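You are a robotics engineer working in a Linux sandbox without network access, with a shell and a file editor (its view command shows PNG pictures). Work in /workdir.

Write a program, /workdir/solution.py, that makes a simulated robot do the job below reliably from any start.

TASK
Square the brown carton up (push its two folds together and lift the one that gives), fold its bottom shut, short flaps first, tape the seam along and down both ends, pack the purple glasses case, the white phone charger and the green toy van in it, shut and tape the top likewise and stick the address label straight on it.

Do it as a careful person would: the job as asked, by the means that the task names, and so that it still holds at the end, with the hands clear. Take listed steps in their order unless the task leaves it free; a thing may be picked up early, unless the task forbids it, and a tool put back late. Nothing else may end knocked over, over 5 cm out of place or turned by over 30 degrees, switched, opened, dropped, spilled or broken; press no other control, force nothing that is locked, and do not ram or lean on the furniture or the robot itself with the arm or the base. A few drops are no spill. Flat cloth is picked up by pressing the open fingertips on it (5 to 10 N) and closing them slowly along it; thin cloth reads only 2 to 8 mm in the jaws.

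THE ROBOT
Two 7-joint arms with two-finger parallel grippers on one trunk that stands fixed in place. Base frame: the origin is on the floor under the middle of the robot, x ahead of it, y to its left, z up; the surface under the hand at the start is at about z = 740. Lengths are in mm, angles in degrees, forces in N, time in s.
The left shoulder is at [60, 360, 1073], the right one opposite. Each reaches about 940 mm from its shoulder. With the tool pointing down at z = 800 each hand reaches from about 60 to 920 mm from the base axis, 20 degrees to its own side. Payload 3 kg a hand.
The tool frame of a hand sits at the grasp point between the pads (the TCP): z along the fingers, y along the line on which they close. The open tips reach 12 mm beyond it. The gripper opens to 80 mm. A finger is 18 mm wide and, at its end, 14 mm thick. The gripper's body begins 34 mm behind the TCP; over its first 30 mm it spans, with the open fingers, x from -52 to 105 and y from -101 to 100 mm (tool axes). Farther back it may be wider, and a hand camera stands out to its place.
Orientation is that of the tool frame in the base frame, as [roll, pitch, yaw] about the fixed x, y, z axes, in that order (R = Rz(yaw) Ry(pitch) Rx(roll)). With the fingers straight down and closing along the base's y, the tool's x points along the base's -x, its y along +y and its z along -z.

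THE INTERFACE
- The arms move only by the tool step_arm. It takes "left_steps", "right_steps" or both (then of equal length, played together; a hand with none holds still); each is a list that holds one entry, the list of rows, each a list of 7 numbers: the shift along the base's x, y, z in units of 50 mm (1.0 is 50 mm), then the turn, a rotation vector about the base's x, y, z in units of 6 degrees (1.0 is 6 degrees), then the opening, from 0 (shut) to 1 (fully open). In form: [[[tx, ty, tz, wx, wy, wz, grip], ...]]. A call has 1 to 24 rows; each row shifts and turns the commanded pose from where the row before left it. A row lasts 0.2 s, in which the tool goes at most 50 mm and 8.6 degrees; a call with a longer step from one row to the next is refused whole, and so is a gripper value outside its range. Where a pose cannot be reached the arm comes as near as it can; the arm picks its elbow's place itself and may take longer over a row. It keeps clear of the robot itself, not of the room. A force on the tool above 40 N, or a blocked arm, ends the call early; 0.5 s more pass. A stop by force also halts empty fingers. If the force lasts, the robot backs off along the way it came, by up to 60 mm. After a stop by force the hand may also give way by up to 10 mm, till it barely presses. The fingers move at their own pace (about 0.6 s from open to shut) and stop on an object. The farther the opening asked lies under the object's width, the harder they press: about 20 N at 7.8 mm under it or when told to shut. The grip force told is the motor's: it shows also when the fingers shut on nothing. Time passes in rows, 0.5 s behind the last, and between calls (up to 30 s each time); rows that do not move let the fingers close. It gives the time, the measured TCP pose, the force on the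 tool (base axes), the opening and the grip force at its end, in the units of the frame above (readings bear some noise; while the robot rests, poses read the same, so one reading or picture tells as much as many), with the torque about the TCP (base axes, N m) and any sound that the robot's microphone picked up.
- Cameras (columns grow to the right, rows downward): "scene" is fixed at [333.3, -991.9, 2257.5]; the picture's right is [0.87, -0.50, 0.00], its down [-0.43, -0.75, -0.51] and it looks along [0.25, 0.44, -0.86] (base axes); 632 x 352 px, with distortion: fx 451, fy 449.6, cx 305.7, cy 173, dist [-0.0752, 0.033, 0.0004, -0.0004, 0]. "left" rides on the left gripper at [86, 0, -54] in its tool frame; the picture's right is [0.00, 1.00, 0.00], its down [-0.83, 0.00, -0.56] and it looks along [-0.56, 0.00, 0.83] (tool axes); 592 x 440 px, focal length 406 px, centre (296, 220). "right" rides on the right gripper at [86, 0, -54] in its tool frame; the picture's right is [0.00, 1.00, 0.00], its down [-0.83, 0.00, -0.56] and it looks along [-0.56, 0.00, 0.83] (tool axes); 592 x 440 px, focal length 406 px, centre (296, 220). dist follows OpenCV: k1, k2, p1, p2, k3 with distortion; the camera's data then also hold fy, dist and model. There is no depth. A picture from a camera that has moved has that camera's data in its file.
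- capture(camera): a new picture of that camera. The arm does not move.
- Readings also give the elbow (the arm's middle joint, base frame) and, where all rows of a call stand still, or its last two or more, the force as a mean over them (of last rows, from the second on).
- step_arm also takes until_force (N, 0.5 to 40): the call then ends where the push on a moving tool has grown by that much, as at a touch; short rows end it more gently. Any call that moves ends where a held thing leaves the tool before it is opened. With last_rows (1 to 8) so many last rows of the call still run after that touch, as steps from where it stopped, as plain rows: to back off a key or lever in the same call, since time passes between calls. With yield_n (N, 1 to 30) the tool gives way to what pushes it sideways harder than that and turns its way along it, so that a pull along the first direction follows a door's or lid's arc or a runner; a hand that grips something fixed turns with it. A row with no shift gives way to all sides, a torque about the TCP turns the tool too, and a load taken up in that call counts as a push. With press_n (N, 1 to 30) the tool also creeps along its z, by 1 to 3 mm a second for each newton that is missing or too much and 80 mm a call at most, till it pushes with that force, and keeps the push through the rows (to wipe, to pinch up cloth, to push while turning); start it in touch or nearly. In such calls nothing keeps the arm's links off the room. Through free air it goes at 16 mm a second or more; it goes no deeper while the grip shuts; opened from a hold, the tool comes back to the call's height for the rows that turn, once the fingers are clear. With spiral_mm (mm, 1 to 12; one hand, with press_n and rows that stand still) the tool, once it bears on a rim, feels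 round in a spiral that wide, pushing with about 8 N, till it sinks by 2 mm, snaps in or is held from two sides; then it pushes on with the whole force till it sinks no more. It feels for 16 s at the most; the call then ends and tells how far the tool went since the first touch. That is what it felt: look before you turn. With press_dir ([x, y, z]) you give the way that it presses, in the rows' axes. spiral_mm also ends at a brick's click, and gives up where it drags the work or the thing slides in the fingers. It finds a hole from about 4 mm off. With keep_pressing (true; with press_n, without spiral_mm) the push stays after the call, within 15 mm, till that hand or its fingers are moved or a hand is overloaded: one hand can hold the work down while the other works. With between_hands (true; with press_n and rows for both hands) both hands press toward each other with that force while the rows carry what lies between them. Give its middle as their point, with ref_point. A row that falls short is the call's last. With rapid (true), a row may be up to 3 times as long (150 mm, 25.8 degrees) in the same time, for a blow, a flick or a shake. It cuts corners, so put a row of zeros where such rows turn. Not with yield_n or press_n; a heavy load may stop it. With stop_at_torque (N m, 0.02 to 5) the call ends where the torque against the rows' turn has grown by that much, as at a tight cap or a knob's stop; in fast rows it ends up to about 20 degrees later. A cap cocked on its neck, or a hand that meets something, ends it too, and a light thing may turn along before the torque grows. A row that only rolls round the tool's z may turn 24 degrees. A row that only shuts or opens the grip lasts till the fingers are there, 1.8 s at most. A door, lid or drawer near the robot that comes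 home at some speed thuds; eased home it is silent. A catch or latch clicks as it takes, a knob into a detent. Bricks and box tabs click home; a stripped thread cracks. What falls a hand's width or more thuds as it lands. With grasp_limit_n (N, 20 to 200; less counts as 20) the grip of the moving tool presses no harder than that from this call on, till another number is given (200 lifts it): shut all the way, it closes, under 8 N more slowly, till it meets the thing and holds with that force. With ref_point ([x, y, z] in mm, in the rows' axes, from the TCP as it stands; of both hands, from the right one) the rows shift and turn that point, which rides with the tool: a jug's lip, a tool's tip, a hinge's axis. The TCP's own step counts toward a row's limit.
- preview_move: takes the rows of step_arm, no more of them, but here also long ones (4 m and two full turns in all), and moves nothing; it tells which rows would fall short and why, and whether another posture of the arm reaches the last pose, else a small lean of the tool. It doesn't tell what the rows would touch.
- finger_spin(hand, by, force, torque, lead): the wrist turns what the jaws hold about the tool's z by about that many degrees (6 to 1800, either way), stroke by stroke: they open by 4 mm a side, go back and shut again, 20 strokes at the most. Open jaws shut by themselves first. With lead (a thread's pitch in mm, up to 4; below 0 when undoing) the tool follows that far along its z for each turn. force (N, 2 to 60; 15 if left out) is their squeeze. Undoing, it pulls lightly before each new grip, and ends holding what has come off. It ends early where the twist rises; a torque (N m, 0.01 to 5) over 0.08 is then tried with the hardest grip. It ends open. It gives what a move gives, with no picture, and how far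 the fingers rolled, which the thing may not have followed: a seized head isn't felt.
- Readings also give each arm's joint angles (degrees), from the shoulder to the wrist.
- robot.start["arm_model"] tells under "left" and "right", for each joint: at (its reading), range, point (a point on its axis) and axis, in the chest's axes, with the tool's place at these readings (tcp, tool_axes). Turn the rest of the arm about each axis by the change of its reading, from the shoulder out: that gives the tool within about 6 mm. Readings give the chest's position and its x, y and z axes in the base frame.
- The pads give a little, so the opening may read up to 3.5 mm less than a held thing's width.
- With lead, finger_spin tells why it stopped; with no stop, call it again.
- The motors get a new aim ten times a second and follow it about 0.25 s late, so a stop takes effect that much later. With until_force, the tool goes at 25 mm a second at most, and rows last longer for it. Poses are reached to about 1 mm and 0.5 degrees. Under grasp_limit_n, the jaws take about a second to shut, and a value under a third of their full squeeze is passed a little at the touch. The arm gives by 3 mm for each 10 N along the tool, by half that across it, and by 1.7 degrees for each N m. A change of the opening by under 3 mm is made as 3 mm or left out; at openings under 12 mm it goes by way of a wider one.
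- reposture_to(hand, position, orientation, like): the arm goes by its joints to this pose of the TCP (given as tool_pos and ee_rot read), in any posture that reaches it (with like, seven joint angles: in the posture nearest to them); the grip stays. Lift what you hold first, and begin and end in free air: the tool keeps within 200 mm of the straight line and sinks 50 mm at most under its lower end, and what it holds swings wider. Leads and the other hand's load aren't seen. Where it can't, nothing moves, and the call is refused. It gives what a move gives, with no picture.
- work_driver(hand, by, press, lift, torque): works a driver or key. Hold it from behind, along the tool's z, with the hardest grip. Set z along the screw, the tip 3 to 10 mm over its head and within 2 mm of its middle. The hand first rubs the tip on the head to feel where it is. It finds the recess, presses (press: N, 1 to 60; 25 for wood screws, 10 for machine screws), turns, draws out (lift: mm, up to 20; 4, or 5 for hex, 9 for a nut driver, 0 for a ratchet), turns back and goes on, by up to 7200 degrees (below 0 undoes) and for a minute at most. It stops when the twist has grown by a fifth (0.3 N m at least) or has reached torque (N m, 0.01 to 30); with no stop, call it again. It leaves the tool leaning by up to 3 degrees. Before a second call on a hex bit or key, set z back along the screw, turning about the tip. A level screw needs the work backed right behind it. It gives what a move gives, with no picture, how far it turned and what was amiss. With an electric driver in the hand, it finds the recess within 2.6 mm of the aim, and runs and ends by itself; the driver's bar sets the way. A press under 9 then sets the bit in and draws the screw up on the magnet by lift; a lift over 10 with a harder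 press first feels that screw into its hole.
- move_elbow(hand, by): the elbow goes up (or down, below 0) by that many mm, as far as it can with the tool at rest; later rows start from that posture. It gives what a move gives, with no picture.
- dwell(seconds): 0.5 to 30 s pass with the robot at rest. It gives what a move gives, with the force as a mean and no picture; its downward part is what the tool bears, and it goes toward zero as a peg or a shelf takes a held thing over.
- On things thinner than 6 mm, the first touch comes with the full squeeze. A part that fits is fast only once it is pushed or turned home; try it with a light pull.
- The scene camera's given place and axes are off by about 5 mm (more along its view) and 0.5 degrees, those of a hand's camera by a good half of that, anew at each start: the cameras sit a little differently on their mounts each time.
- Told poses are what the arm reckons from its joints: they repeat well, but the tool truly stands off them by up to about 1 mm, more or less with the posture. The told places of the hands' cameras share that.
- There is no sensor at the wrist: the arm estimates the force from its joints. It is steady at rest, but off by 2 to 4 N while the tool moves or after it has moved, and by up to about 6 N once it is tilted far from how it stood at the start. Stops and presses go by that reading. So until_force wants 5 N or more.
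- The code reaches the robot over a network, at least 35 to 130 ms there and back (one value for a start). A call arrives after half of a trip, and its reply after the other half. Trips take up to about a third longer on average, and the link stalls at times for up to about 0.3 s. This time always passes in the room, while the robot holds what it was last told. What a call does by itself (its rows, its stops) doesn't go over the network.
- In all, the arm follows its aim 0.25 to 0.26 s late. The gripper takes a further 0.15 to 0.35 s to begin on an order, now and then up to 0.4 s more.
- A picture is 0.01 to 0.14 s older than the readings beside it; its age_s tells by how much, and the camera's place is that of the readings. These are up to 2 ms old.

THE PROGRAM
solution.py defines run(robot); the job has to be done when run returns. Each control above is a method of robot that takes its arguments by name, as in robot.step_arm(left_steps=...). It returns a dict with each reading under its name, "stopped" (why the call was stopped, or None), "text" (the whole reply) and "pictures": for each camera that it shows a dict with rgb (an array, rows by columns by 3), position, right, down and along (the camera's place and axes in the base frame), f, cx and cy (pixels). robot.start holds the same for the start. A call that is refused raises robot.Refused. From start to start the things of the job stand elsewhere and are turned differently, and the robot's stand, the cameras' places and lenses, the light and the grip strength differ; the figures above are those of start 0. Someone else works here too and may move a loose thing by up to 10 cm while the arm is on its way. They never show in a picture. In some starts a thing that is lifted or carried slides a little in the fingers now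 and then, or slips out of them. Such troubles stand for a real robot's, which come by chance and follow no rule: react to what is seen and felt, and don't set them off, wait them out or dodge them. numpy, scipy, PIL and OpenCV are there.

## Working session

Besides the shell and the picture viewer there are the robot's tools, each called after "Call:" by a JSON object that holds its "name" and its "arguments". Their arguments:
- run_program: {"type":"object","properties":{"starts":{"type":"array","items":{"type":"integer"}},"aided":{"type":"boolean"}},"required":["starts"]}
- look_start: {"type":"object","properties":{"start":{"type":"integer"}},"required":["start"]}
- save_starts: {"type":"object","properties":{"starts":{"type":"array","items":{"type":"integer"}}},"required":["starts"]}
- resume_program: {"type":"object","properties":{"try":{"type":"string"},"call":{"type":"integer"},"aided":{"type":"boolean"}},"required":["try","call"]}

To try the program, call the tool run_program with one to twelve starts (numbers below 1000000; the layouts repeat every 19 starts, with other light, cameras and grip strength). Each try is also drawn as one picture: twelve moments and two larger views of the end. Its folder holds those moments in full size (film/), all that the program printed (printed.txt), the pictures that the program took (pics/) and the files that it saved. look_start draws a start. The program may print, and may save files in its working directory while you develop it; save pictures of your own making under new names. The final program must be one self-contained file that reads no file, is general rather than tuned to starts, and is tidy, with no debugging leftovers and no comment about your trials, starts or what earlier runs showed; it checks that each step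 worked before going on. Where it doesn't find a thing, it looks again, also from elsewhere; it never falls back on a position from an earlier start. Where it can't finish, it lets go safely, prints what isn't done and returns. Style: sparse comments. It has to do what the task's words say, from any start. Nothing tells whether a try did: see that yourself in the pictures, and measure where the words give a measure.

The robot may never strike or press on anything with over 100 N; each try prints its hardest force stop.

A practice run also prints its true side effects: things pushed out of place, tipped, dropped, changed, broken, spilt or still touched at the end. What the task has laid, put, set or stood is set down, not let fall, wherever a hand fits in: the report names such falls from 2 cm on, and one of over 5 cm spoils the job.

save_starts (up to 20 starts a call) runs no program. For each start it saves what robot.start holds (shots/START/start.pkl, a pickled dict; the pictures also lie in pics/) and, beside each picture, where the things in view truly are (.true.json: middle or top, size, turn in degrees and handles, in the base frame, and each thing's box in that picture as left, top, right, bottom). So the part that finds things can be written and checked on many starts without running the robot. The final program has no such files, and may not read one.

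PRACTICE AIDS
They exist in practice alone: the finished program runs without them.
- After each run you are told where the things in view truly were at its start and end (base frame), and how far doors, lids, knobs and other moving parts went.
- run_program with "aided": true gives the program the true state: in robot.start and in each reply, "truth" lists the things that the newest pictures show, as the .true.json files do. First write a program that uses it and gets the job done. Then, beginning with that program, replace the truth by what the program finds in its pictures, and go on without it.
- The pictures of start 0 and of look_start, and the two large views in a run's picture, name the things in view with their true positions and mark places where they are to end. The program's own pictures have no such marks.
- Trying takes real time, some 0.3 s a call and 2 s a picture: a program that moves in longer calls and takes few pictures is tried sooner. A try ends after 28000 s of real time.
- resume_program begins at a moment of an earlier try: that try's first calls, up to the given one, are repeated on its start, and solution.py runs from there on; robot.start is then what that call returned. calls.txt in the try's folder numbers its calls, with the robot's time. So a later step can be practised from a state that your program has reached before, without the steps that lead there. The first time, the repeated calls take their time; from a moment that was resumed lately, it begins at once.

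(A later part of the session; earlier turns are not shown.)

View /workdir/pics/m0.png

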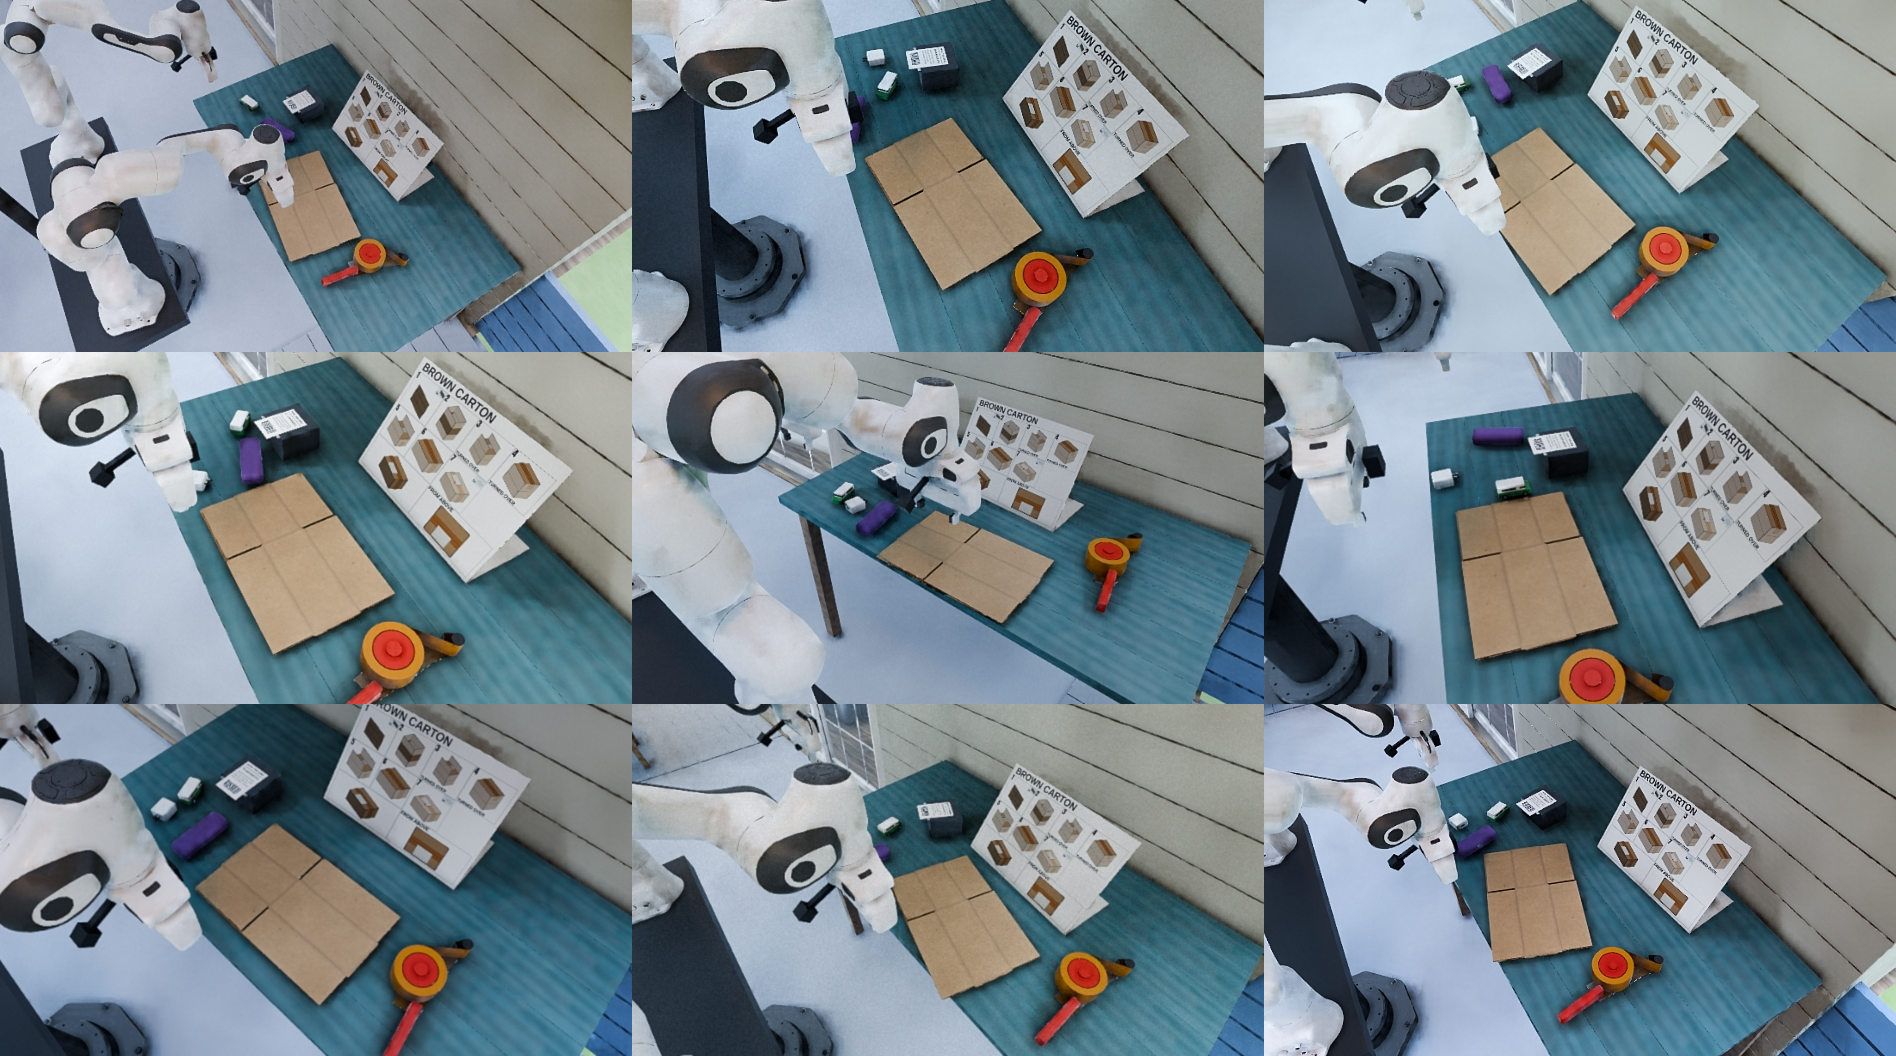

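View /workdir/pics/m1.png

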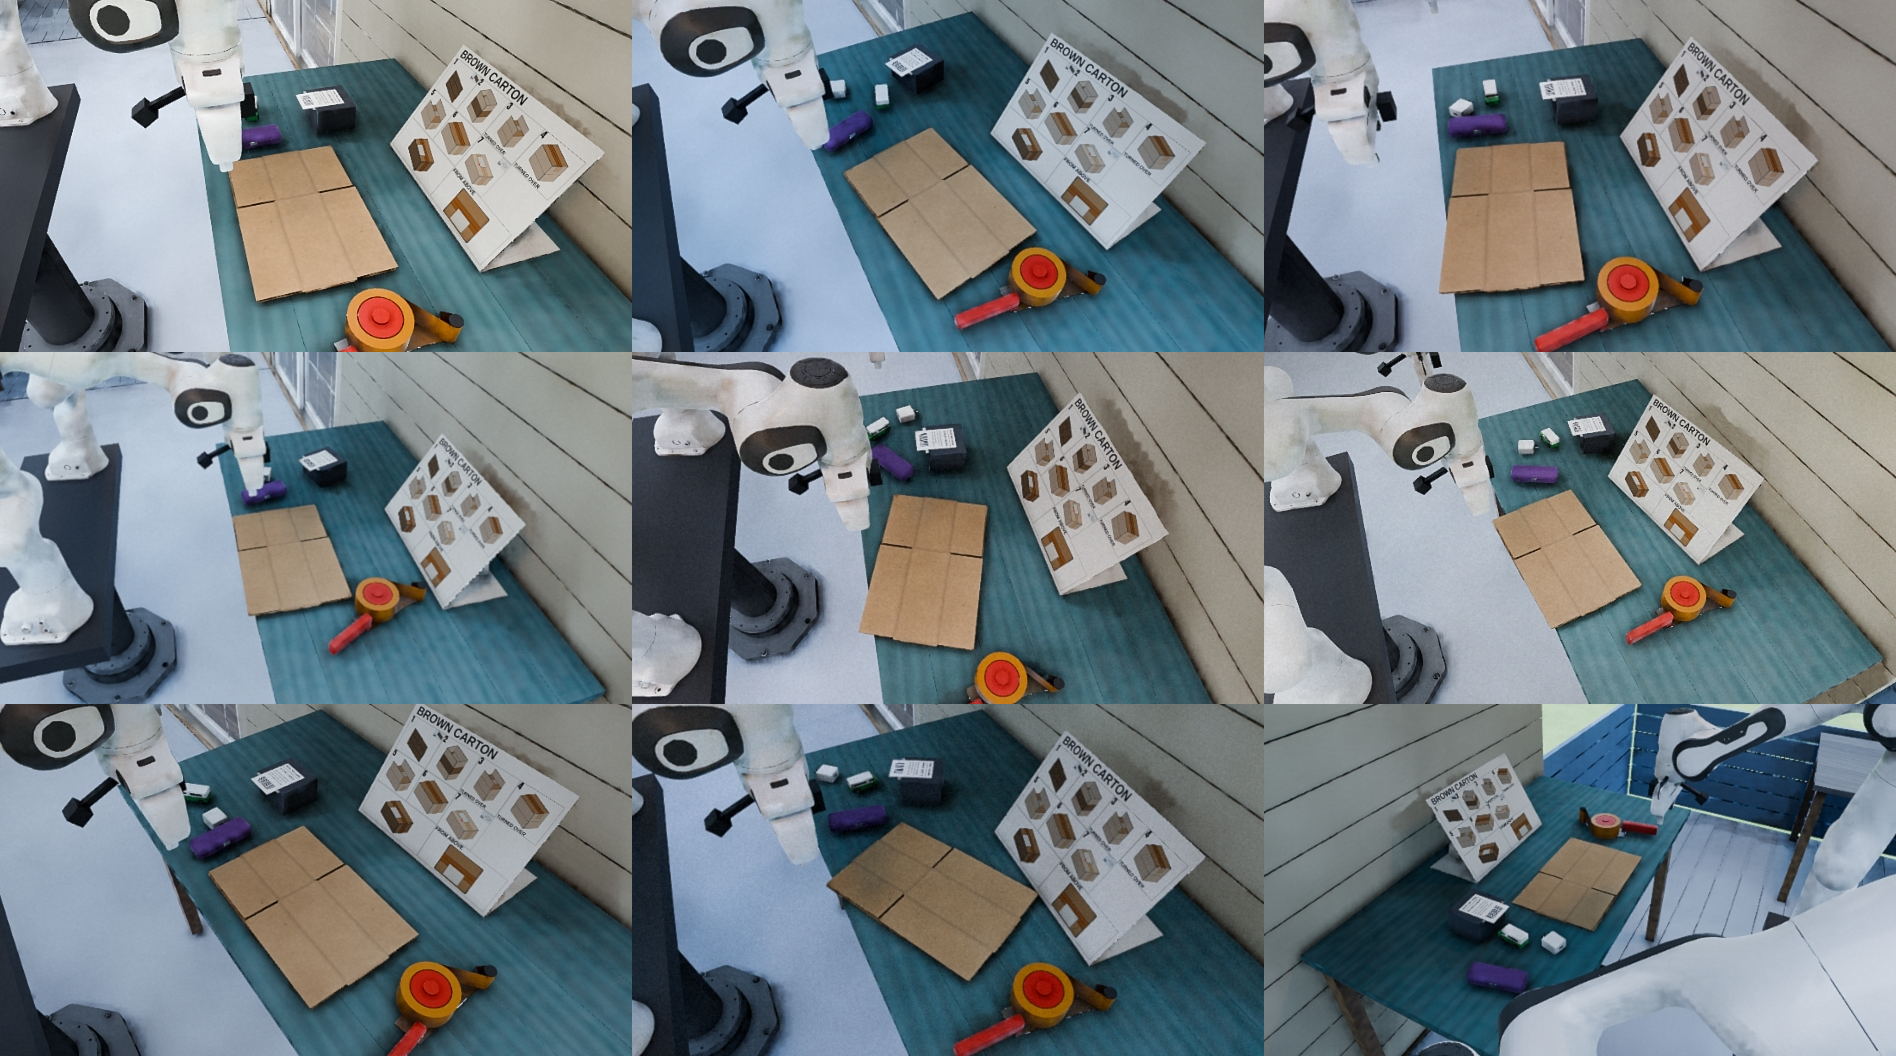

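```bash
mkdir -p /workdir/dev && cd /workdir && cat > dev/lib0.py <<'EOF'
import numpy as np, cv2, json
from scipy.spatial.transform import Rotation as Rot

A=lambda *v: np.array(v[0] if len(v)==1 else v,float)
def unit(v): v=np.asarray(v,float); return v/np.linalg.norm(v)
def rot(axis,deg): return Rot.from_rotvec(unit(axis)*np.radians(deg)).as_matrix()
def frame(z,x=None,y=None):
    z=unit(z)
    if x is not None:
        x=unit(np.asarray(x,float)-z*np.dot(x,z)); y=np.cross(z,x)
    else:
        y=unit(np.asarray(y,float)-z*np.dot(y,z)); x=np.cross(y,z)
    return np.column_stack([x,y,z])
X,Y,Z=np.eye(3)
DOWN=frame(-Z,x=-X)
np.set_printoptions(precision=1,suppress=True,linewidth=200)

class Bot:
    def __init__(s,robot):
        s.robot=robot; s.r=robot.start
        s.grip={h:s.r[h+'_finger_gap']/80 for h in('left','right')}
        for h in s.grip:
            if s.r[h+'_grasp_force']>5: s.grip[h]=0
        s.n=0
    def pos(s,h): return A(s.r[h+'_tool_pos'])
    def ori(s,h): return Rot.from_euler('xyz',s.r[h+'_ee_rot'],degrees=True).as_matrix()
    def force(s,h): return A(s.r[h+'_ft_force'])
    def rows(s,h,way,step=40,turn=7):
        p,R,g=s.pos(h),s.ori(h),s.grip[h]; out=[]
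        for w in way:
            q=p if w[0] is None else A(w[0]); Q=R if len(w)<2 or w[1] is None else w[1]
            g2=g if len(w)<3 or w[2] is None else w[2]/80
            rv=np.degrees(Rot.from_matrix(Q@R.T).as_rotvec())
            n=max(1,int(np.ceil(max(np.linalg.norm(q-p)/step,np.linalg.norm(rv)/turn))))
            if len(w)>3: n=max(n,w[3])
            for i in range(n): out.append([*((q-p)/n/50),*(rv/n/6),float(np.clip(g2,0,1))])
            p,R,g=q,Q,g2
        return [[float(x) for x in r] for r in out]
    def go(s,left=None,right=None,step=40,turn=7,**kw):
        rows={h:s.rows(h,w,step,turn) for h,w in(('left',left),('right',right)) if w is not None}
        n=max(len(r) for r in rows.values())
        for h,r in rows.items(): r+= [[0]*6+[r[-1][6]]]*(n-len(r))
        for i in range(0,n,24):
            s.r=s.robot.step_arm(**{h+'_steps':[r[i:i+24]] for h,r in rows.items()},**kw)
            for h,r in rows.items(): s.grip[h]=r[i:i+24][-1][6]
            if s.r['stopped']:
                print('   stopped:',s.r['stopped']); break
        return s.r['stopped']
    def mv(s,h,p=None,R=None,g=None,**kw): return s.go(**{h:[(p,R,g)]},**kw)
    def st(s,tag=''):
        print(tag,'t=%.1f'%s.r['clock'],*[f"{h[0]}: {s.pos(h)} {A(s.r[h+'_ee_rot'])} F{s.force(h)} gap {s.r[h+'_finger_gap']} gf {s.r[h+'_grasp_force']}" for h in('left','right')],sep=' | ')
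    def cap(s,c,name=None):
        s.r=s.robot.capture(camera=c); p=s.r['pictures'][c]
        if name:
            cv2.imwrite(name+'.png',p['rgb'][...,::-1])
            json.dump({k:(np.asarray(v).tolist()) for k,v in p.items() if k!='rgb'},open(name+'.json','w'))
        return p
    def truth(s):
        t=s.r.get('truth') or []
        if isinstance(t,dict): t=t['things']
        return {x['name']:x for x in t}
    def repost(s,h,p,R,like=None):
        kw={} if like is None else {'like':[float(x) for x in like]}
        s.r=s.robot.reposture_to(hand=h,position=[float(x) for x in p],orientation=[float(x) for x in Rot.from_matrix(R).as_euler('xyz',degrees=True)],**kw)
CAM_P=A(86,0,-54); CAM_R=np.column_stack([[0,1,0],[-.8274,0,-.5615],[-.5615,0,.8274]])
def look_pose(target,along,dist,right=Y):
    along=unit(along); r=unit(A(right)-along*np.dot(right,along)); d=np.cross(along,r)
    R=np.column_stack([r,d,along])@np.linalg.inv(CAM_R)
    R=Rot.from_matrix(R).as_matrix()
    return A(target)-along*dist-R@CAM_P,R
EOF
cat > dev/mk.sh <<'EOF'
#!/bin/bash
cd /workdir; cat dev/lib0.py "$@" > solution.py; python3 -m py_compile solution.py
EOF
chmod +x dev/mk.sh
cat > dev/e1.py <<'EOF'
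def run(robot):
    b=Bot(robot); b.st('start')
    print(type(robot.start.get('truth')), str(robot.start.get('truth'))[:600])
    for i,(t,al,d) in enumerate([((1020,-350,900),(1,0,-.9),330),((1030,-280,960),(1,0,-.9),200),((1030,-420,960),(1,0,-.9),200),((990,-280,860),(1,0,-1.),200),((990,-420,860),(1,0,-1.),200),
          ((770,-600,770),(0,0,-1),330),((850,-590,770),(0,0,-1),200),((700,-620,770),(0,0,-1),200),((850,-590,770),(.5,0,-1),200),((850,-600,770),(.3,-.8,-1),220),((850,-600,770),(.3,.8,-1),220),((735,-340,745),(0,0,-1),400)]):
        p,R=look_pose(t,al,d)
        b.mv('right',p,R); b.st(i); print(p)
        if i==0: print(b.r['text']); print(b.r.keys(), b.r['pictures'].keys())
        b.cap('right',f'v{i}')
    for i,(t,al,d) in enumerate([((880,55,815),(0,0,-1),200),((880,55,815),(1,0,-.7),200),((880,55,815),(.5,-1,-.7),220),((690,100,750),(0,0,-1),330)]):
        p,R=look_pose(t,al,d)
        b.mv('left',p,R); b.st(i); print(p)
        b.cap('left',f'w{i}')
EOF
dev/mk.sh dev/e1.py
```

```text
(no output)
```

Call:
{"name": "run_program", "arguments": {"starts": [9], "aided": true}}

```text
start 9: the program crashed; ended at 3 s after 2 calls; force stops 0; side effects: none; picture: runs/002_start9/film.png
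truly, at the start (base frame, mm): brown carton middle [735.0, -185.0, 742.0], turned -90.0 degrees; purple glasses case middle [675.0, 5.0, 758.0], turned 2.0 degrees; brown carton inside top [690.0, -185.0, 828.0], turned -90.0 degrees; white phone charger middle [598.0, 195.0, 754.0], turned 123.0 degrees; green toy van middle [699.0, 145.0, 759.0], turned -99.0 degrees; address label middle [875.0, 55.0, 815.0], turned -90.0 degrees; brown carton back bottom flap middle [641.0, -355.0, 752.0], turned to 0.0 degrees (shut 90.0, open 0.0); brown carton right bottom flap middle [645.0, -390.0, 745.0], turned to -0.0 degrees (shut 90.0, open 0.0); brown carton back wall middle [735.0, -355.0, 752.0], turned to 178.0 degrees (shut 90.0, open 0.0); brown carton right wall middle [735.0, -391.0, 745.0], turned to 2.0 degrees (shut 90.0, open 0.0); brown carton front bottom flap middle [641.0, -185.0, 742.0], turned to 0.0 degrees (shut 90.0, open 0.0); brown carton left bottom flap middle [645.0, -150.0, 749.0], turned to 0.0 degrees (shut 90.0, open 0.0); brown carton back top flap middle [829.0, -355.0, 752.0], turned to 0.0 degrees (shut 90.0, open 0.0); brown carton right top flap middle [825.0, -390.0, 745.0], turned to -0.0 degrees (shut 90.0, open 0.0); red tape gun middle [749.0, -596.0, 769.0], turned 10.0 degrees; brown carton left wall middle [735.0, -150.0, 749.0], turned to 2.0 degrees (shut 90.0, open 0.0)
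truly, at the end (base frame, mm): brown carton middle [735.0, -185.0, 742.0], turned -90.0 degrees; purple glasses case middle [675.0, 5.0, 758.0], turned 2.0 degrees; brown carton inside top [690.0, -185.0, 828.0], turned -90.0 degrees; white phone charger middle [598.0, 195.0, 754.0], turned 123.0 degrees; green toy van middle [699.0, 145.0, 759.0], turned -99.0 degrees; address label middle [875.0, 55.0, 815.0], turned -90.0 degrees; brown carton back top flap middle [829.0, -355.0, 752.0], turned to 0.0 degrees (shut 90.0, open 0.0); brown carton right top flap middle [825.0, -390.0, 745.0], turned to -0.0 degrees (shut 90.0, open 0.0); carton leaflet middle [1119.0, -310.0, 873.0], turned -90.0 degrees; brown carton back wall middle [735.0, -355.0, 752.0], turned to 178.0 degrees (shut 90.0, open 0.0); brown carton right wall middle [735.0, -391.0, 745.0], turned to 2.0 degrees (shut 90.0, open 0.0); brown carton front top flap middle [829.0, -185.0, 742.0], turned to 0.0 degrees (shut 90.0, open 0.0); brown carton left top flap middle [825.0, -150.0, 749.0], turned to 0.0 degrees (shut 90.0, open 0.0); label feeder middle [901.0, 55.0, 777.0], turned -90.0 degrees; brown carton back bottom flap middle [641.0, -355.0, 752.0], turned to 0.0 degrees (shut 90.0, open 0.0); red tape gun middle [749.0, -596.0, 769.0], turned 10.0 degrees
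truly, parts that move: brown carton back bottom flap turns from 90 (shut) to 0 (open) degrees: 0 at the start, 0 to 0 on the way, 0 at the end; brown carton right bottom flap turns from 90 (shut) to 0 (open) degrees: -0 at the start, -0 to -0 on the way, -0 at the end; brown carton back wall turns from 90 (shut) to 0 (open) degrees: 178 at the start, 178 to 178 on the way, 178 at the end; brown carton right wall turns from 90 (shut) to 0 (open) degrees: 2 at the start, 2 to 2 on the way, 2 at the end; brown carton front bottom flap turns from 90 (shut) to 0 (open) degrees: 0 at the start, 0 to 0 on the way, 0 at the end; brown carton left bottom flap turns from 90 (shut) to 0 (open) degrees: 0 at the start, 0 to 0 on the way, 0 at the end; brown carton back top flap turns from 90 (shut) to 0 (open) degrees: 0 at the start, 0 to 0 on the way, 0 at the end; brown carton right top flap turns from 90 (shut) to 0 (open) degrees: -0 at the start, -0 to -0 on the way, -0 at the end
0], 'yaw': 123.0, 'tilt': 0, 'foot_top_z': [740.0, 768.0]}, {'name': 'green toy van', 'centre': [699.0, 145.0, 759.0],
0 | t=3.0 | l: [ 602.3  197.2 1003.6] [ 180.    -0.1 -180. ] F[-0.5 -0.1  1.2] gap 80.0 gf 0.1 | r: [ 871.2 -349.8 1090.2] [-179.8   13.9  179.9] F[ 0.4 -1.4 -0.5] gap 80.0 gf 0.0
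[ 871.1 -350.  1088.9]
clock: 3.0
left_tool_pos: [602.3, 197.2, 1003.6]
left_ee_rot: [180.0, -0.1, -180.0]
left_ft_force: [-0.5, -0.1, 1.2]
left_wrist_torque: [0.12, -0.12, 0.07]
left_finger_gap: 80.0
left_grasp_force: 0.1
left_joint angles: [11.3, 7.4, 5.5, 119.7, -0.9, 53.1, 17.3]
left_elbow: [178.2, 328.0, 1376.0]
right_tool_pos: [871.2, -349.8, 1090.2]
right_ee_rot: [-179.8, 13.9, 179.9]
right_ft_force: [0.4, -1.4, -0.5]
right_wrist_torque: [0.13, 0.17, 0.01]
right_finger_gap: 80.0
right_grasp_force: 0.0
right_joint angles: [0.4, 46.1, 0.8, 50.5, -1.1, 69.4, 1.2]
right_elbow: [345.0, -356.9, 1232.0]
right joints allow a turn about the tool's z of: [120.0, -220.0]
chest position: [0.1, -0.1, 1073.1]
chest axes: [[1.0, 0.0, 0.0], [0.0, 1.0, 0.0], [0.0, 0.0, 1.0]]
dict_keys(['stopped', 'text', 'clock', 'left_tool_pos', 'left_ee_rot', 'left_ft_force', 'left_wrist_torque', 'left_finger_gap', 'left_grasp_force', 'left_joint angles', 'left_elbow', 'right_tool_pos', 'right_ee_rot', 'right_ft_force', 'right_wrist_torque', 'right_finger_gap', 'right_grasp_force', 'right_joint angles', 'right_elbow', "right joints allow a turn about the tool's z of", 'chest position', 'chest axes', 'truth', 'pictures']) dict_keys([])
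Traceback (most recent call last):
  File "solution.py", line 77, in run
    b.mv('right',p,R); b.st(i); print(p)
    ~~~~^^^^^^^^^^^^^
  File "solution.py", line 49, in mv
    def mv(s,h,p=None,R=None,g=None,**kw): return s.go(**{h:[(p,R,g)]},**kw)
                                                  ~~~~^^^^^^^^^^^^^^^^^^^^^^
  File "solution.py", line 40, in go
    rows={h:s.rows(h,w,step,turn) for h,w in(('left',left),('right',right)) if w is not None}
            ~~~~~~^^^^^^^^^^^^^^^
  File "solution.py", line 29, in rows
    p,R,g=s.pos(h),s.ori(h),s.grip[h]; out=[]
          ~~~~~^^^
  File "solution.py", line 25, in pos
    def pos(s,h): return A(s.r[h+'_tool_pos'])
                           ~~~^^^^^^^^^^^^^^^
KeyError: 'right_tool_pos'
```

```bash
cd /workdir && python3 - <<'EOF'
s=open('dev/lib0.py').read()
s=s.replace("s.r=s.robot.capture(camera=c); p=s.r['pictures'][c]","c_=s.robot.capture(camera=c); s.r={**s.r,**c_}; p=c_['pictures'][c]")
open('dev/lib0.py','w').write(s)
s=open('dev/e1.py').read()
s=s.replace("    print(type(robot.start.get('truth')), str(robot.start.get('truth'))[:600])\n","")
s=s.replace("        if i==0: print(b.r['text']); print(b.r.keys(), b.r['pictures'].keys())\n","")
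s=s.replace("(1020,-350,900),(1,0,-.9),330),((1030,-280,960),(1,0,-.9),200),((1030,-420,960),(1,0,-.9),200),((990,-280,860),(1,0,-1.),200),((990,-420,860),(1,0,-1.),200)","(1090,-310,880),(1,0,-.7),360),((1130,-230,940),(1,0,-.7),240),((1130,-390,940),(1,0,-.7),240),((1070,-230,840),(1,0,-.8),240),((1070,-390,840),(1,0,-.8),240)")
s=s.replace("b.st(i); print(p)","print(i,b.pos('right')-p,b.pos('left')-p)")
s+="    print(b.truth().get('carton leaflet'))\n"
open('dev/e1.py','w').write(s)
EOF
dev/mk.sh dev/e1.py; ls -R runs | head -30
```

```text
runs:
002_start9

runs/002_start9:
calls.txt
film
film.png
pics
printed.txt
solution.py
v0.json
v0.png

runs/002_start9/film:
00_0s.png
01_0s.png
02_0s.png
03_0s.png
04_0s.png
05_0s.png
06_3s.png
07_3s.png
08_3s.png
09_3s.png
10_3s.png
11_3s.png

runs/002_start9/pics:
000_left.json
000_left.png
```

Call:
{"name": "run_program", "arguments": {"starts": [9], "aided": true}}

```text
start 9: the program ran to its end; ended at 27 s after 32 calls; force stops 0; side effects: none; picture: runs/003_start9/film.png
truly, at the start (base frame, mm): brown carton middle [735.0, -185.0, 742.0], turned -90.0 degrees; purple glasses case middle [675.0, 5.0, 758.0], turned 2.0 degrees; brown carton inside top [690.0, -185.0, 828.0], turned -90.0 degrees; white phone charger middle [598.0, 195.0, 754.0], turned 123.0 degrees; green toy van middle [699.0, 145.0, 759.0], turned -99.0 degrees; address label middle [875.0, 55.0, 815.0], turned -90.0 degrees; brown carton back bottom flap middle [641.0, -355.0, 752.0], turned to 0.0 degrees (shut 90.0, open 0.0); brown carton right bottom flap middle [645.0, -390.0, 745.0], turned to -0.0 degrees (shut 90.0, open 0.0); brown carton back wall middle [735.0, -355.0, 752.0], turned to 178.0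 degrees (shut 90.0, open 0.0); brown carton right wall middle [735.0, -391.0, 745.0], turned to 2.0 degrees (shut 90.0, open 0.0); brown carton front bottom flap middle [641.0, -185.0, 742.0], turned to 0.0 degrees (shut 90.0, open 0.0); brown carton left bottom flap middle [645.0, -150.0, 749.0], turned to 0.0 degrees (shut 90.0, open 0.0); brown carton back top flap middle [829.0, -355.0, 752.0], turned to 0.0 degrees (shut 90.0, open 0.0); brown carton right top flap middle [825.0, -390.0, 745.0], turned to -0.0 degrees (shut 90.0, open 0.0); red tape gun middle [749.0, -596.0, 769.0], turned 10.0 degrees; brown carton left wall middle [735.0, -150.0, 749.0], turned to 2.0 degrees (shut 90.0, open 0.0)
truly, at the end (base frame, mm): brown carton middle [735.0, -185.0, 742.0], turned -90.0 degrees; purple glasses case middle [675.0, 5.0, 758.0], turned 2.0 degrees; brown carton inside top [690.0, -185.0, 828.0], turned -90.0 degrees; white phone charger middle [598.0, 195.0, 754.0], turned 123.0 degrees; green toy van middle [699.0, 145.0, 759.0], turned -99.0 degrees; address label middle [875.0, 55.0, 815.0], turned -90.0 degrees; label feeder middle [901.0, 55.0, 777.0], turned -90.0 degrees; red tape gun middle [749.0, -596.0, 769.0], turned 10.0 degrees; brown carton right top flap middle [825.0, -390.0, 745.0], turned to -0.0 degrees (shut 90.0, open 0.0); brown carton back top flap middle [829.0, -355.0, 752.0], turned to 0.0 degrees (shut 90.0, open 0.0); brown carton right wall middle [735.0, -391.0, 745.0], turned to 2.0 degrees (shut 90.0, open 0.0); brown carton back wall middle [735.0, -355.0, 752.0], turned to 178.0 degrees (shut 90.0, open 0.0); brown carton right bottom flap middle [645.0, -390.0, 745.0], turned to -0.0 degrees (shut 90.0, open 0.0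); brown carton back bottom flap middle [641.0, -355.0, 752.0], turned to 0.0 degrees (shut 90.0, open 0.0); brown carton left top flap middle [825.0, -150.0, 749.0], turned to 0.0 degrees (shut 90.0, open 0.0); brown carton left wall middle [735.0, -150.0, 749.0], turned to 2.0 degrees (shut 90.0, open 0.0)
truly, parts that move: brown carton back bottom flap turns from 90 (shut) to 0 (open) degrees: 0 at the start, 0 to 0 on the way, 0 at the end; brown carton right bottom flap turns from 90 (shut) to 0 (open) degrees: -0 at the start, -0 to -0 on the way, -0 at the end; brown carton back wall turns from 90 (shut) to 0 (open) degrees: 178 at the start, 178 to 178 on the way, 178 at the end; brown carton right wall turns from 90 (shut) to 0 (open) degrees: 2 at the start, 2 to 2 on the way, 2 at the end; brown carton front bottom flap turns from 90 (shut) to 0 (open) degrees: 0 at the start, 0 to 0 on the way, 0 at the end; brown carton left bottom flap turns from 90 (shut) to 0 (open) degrees: 0 at the start, 0 to 0 on the way, 0 at the end; brown carton back top flap turns from 90 (shut) to 0 (open) degrees: 0 at the start, 0 to 0 on the way, 0 at the end; brown carton right top flap turns from 90 (shut) to 0 (open) degrees: -0 at the start, -0 to -0 on the way, -0 at the end
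start | t=0.0 | l: [ 602.4  197.3 1003.6] [ 180.    -0.1 -180. ] F[0. 0. 0.] gap 80.0 gf 0.1 | r: [ 585.8 -381.9 1041.1] [ 180.    0. -180.] F[0. 0. 0.] gap 80.0 gf 0.1
0 [-0.3 -0.4  0.6] [-292.3  507.3  -63. ]
1 [-116.6  -66.5    7.7] [-430.6  427.5  -54.2]
2 [-116.6   92.6    7.4] [-430.6  587.3  -54.3]
3 [-63.8 -65.4  97.7] [-378.4  427.3   39.9]
4 [-63.   92.3  94.8] [-378.4  587.3   39.9]
5 [101.2 291.6  48.2] [-208.4  797.6   -3.6]
6 [ 20.2 279.8 179.6] [-288.7  787.6  126.5]
7 [ 88.  162.4  93.5] [-138.4  817.5  126.5]
8 [-11.1 115.9  74.4] [-236.3  787.4  119.6]
9 [-32.8  47.9  77.8] [-257.7  720.2  125.2]
10 [-33.3 199.8  76.3] [-257.7  874.9  125.2]
11 [  48.  -134.1  -95.1] [-173.5  537.5  -48.5]
0 [ -97.  -529.    34.9] [-160.8   71.9   39.9]
1 [   8.  -529.    47.2] [-0.5 -0.1  1.2]
2 [ -41.1 -625.1   51. ] [-10.8 -18.6  -0. ]
3 [  93.2 -573.8  -30.1] [ 87.1  25.  -58.9]
{'name': 'carton leaflet', 'centre': [1119.0, -310.0, 873.0], 'size': [420.0, 193.0, 265.0], 'yaw': -90.0, 'tilt': 0, 'foot_top_z': [740.0, 1005.0]}
```

```bash
cd /workdir/runs/003_start9; cut -c1-250 calls.txt | head -40; ls pics | head -20; python3 -c "
from PIL import Image
M=Image.new('RGB',(592*4,440*4))
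for j,n in enumerate(['v%d'%i for i in range(12)]+['w%d'%i for i in range(4)]): M.paste(Image.open(n+'.png'),(592*(j%4),440*(j//4)))
M.save('/workdir/pics/m.png')"
```

```text
1 3.0 s step_arm
2 3.1 s capture
3 4.3 s step_arm
4 4.5 s capture
5 5.3 s step_arm
6 5.4 s capture
7 6.3 s step_arm
8 6.4 s capture
9 7.4 s step_arm
10 7.5 s capture
11 9.1 s step_arm
12 9.2 s capture
13 11.1 s step_arm
14 11.2 s capture
15 12.9 s step_arm
16 13.0 s capture
17 13.9 s step_arm
18 14.1 s capture
19 14.9 s step_arm
20 15.0 s capture
21 15.9 s step_arm
22 16.0 s capture
23 16.8 s step_arm
24 16.9 s capture
25 19.3 s step_arm
26 19.4 s capture
27 21.4 s step_arm
28 21.5 s capture
29 24.4 s step_arm
30 24.5 s capture
31 26.5 s step_arm
32 26.6 s capture
000_left.json
000_left.png
000_right.json
000_right.png
000_scene.json
000_scene.png
002_right.json
002_right.png
004_right.json
004_right.png
007_right.json
007_right.png
009_right.json
009_right.png
011_right.json
011_right.png
013_right.json
013_right.png
016_right.json
016_right.png
```

View /workdir/pics/m.png

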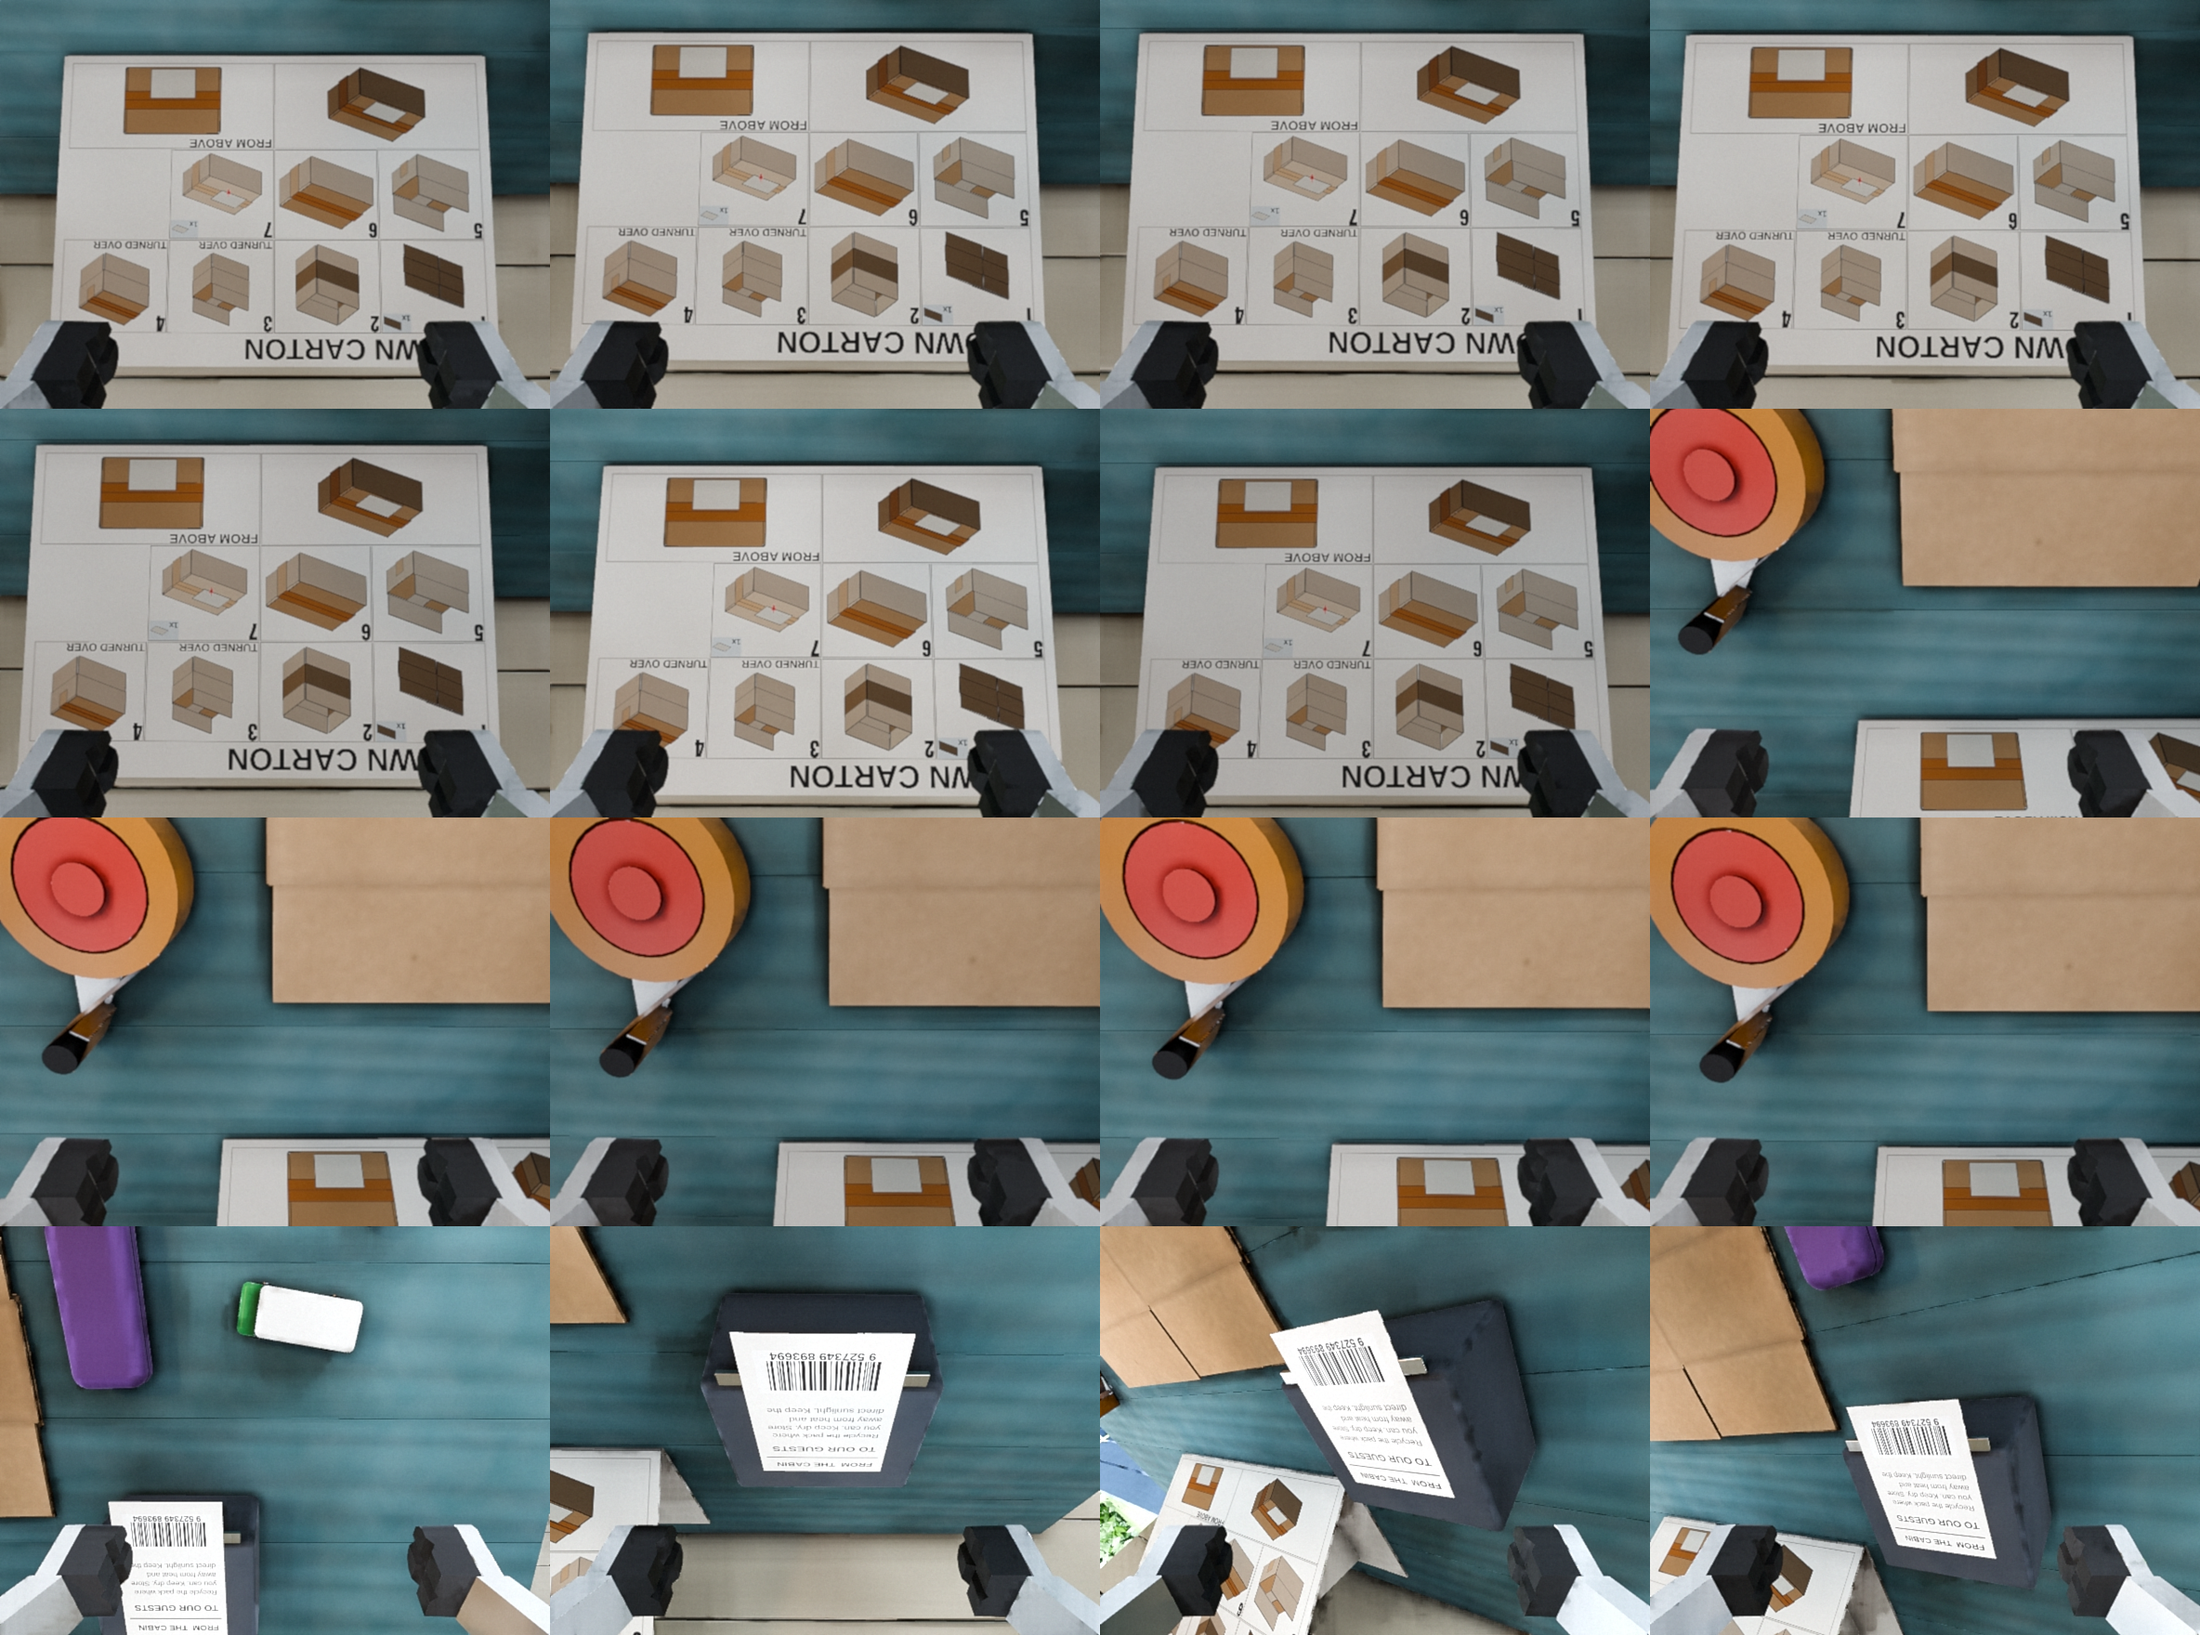

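```bash
cd /workdir && cat > dev/kin.py <<'EOF'
class Arm:
    """Kinematics from robot.start['arm_model']."""
    def __init__(s,start,h):
        m=start['arm_model'][h]
        C=A(start['chest axes']).T; c=A(start['chest position'])
        s.at=A(m['at']); s.lo,s.hi=A(m['range']).T
        s.pt=A(m['point'])@C.T+c; s.ax=np.array([unit(a) for a in A(m['axis'])@C.T])
        s.tcp=C@A(m['tcp'])+c; s.R0=Rot.from_matrix(C@A(m['tool_axes']).T).as_matrix()
    def fk(s,q,full=False):
        R=np.eye(3); t=np.zeros(3); P=[]; W=[]
        Rs=Rot.from_rotvec(s.ax*np.radians(q-s.at)[:,None]).as_matrix()
        for p,a,Ri in zip(s.pt,s.ax,Rs):
            P.append(R@p+t); W.append(R@a)
            t=t+R@(p-Ri@p); R=R@Ri
        p=R@s.tcp+t; R=R@s.R0
        return (p,R,np.array(P),np.array(W)) if full else (p,R)
    def ik(s,p,R,q0,it=60,center=0.0):
        q=A(q0).copy()
        for i in range(it):
            pp,RR,P,W=s.fk(q,True)
            e=np.r_[(p-pp)/300,Rot.from_matrix(R@RR.T).as_rotvec()]
            err=np.linalg.norm(e)
            if err<1e-3 and (center==0 or i>it//2): break
            J=np.vstack([np.cross(W,pp-P).T/300,W.T])
            free=np.ones(7)
            for _ in range(3):
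                Jf=J*free; Ji=Jf.T@np.linalg.inv(Jf@Jf.T+1e-3*np.eye(6))
                dq=np.degrees(Ji@(e*min(1,.4/max(err,1e-9))))
                if center and i<it*.7:
                    u=(q-(s.lo+s.hi)/2)/((s.hi-s.lo)/2)
                    dq+=(np.eye(7)-Ji@Jf)@(-center*u**5*free)
                bad=((q+dq<s.lo)|(q+dq>s.hi))&(free>0)
                if not bad.any(): break
                free[bad]=0
            q=np.clip(q+dq,s.lo,s.hi)
        return q,err*300
    def margin(s,q): return np.minimum(q-s.lo,s.hi-q).min()
EOF
cat > dev/off.py <<'EOF'
import pickle,sys
exec(open('/workdir/dev/lib0.py').read()); exec(open('/workdir/dev/kin.py').read())
S=pickle.load(open('/workdir/shots/9/start.pkl','rb'))
ARM={h:Arm(S,h) for h in('left','right')}
def best(h,p,R,n=12,seed=0):
    a=ARM[h]; rng=np.random.default_rng(seed); out=[]
    for i in range(n):
        q0=a.at if i==0 else np.clip(a.at+rng.normal(0,1,7)*A(40,30,40,30,70,50,80),a.lo,a.hi)
        q,e=a.ik(A(p),R,q0,center=20)
        if e<2: out.append((a.margin(q),q))
    return sorted(out,key=lambda x:-x[0])
EOF
python3 - <<'EOF'
exec(open('/workdir/dev/off.py').read())
a=ARM['right']
print(a.fk(A(0.4, 46.1, 0.8, 50.5, -1.1, 69.4, 1.2)))
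for t,al,d in [((770,-600,770),(0,0,-1),330),((850,-590,770),(0,0,-1),200),((850,-590,770),(.5,0,-1),200),((850,-600,770),(.3,-.8,-1),220),((850,-600,770),(.3,.8,-1),220)]:
    p,R=look_pose(t,al,d); print(p,a.ik(p,R,a.at))
im=cv2.imread('/workdir/runs/003_start9/v1.png')[20:380,10:550][::-1,::-1]
cv2.imwrite('/workdir/pics/m.png',cv2.resize(im,None,fx=2.6,fy=2.6,interpolation=cv2.INTER_CUBIC))
EOF
```

```text
(array([ 871.2, -350.3, 1091. ]), array([[-1. ,  0. ,  0.2],
       [ 0. ,  1. , -0. ],
       [-0.2, -0. , -1. ]]))
[ 810.8 -600.  1007. ] (array([ -7.5,  50.6, -14.3,  52.7,  -0.1,  97.4, -20. ]), np.float64(112.08648088959698))
[ 890.8 -590.   877. ] (array([-11.3,  77. ,  -9.3,  20.9,   0.1,  98.6, -16.1]), np.float64(146.5418679029711))
[ 838.7 -590.   884. ] (array([-14.9,  64.7,  -2.4,  43. ,   0.1,  76.1, -16.1]), np.float64(31.849493696044018))
[ 860.1 -522.7  878.3] (array([ 16.2,  80.3, -60.2,  39.1,  25.2,  85.2,   1.8]), np.float64(61.47875630575037))
[ 860.1 -677.3  878.3] (array([-41.5,  68.3,  48. ,  32. , -25.6,  90.3, -30.8]), np.float64(154.75664978206228))
```

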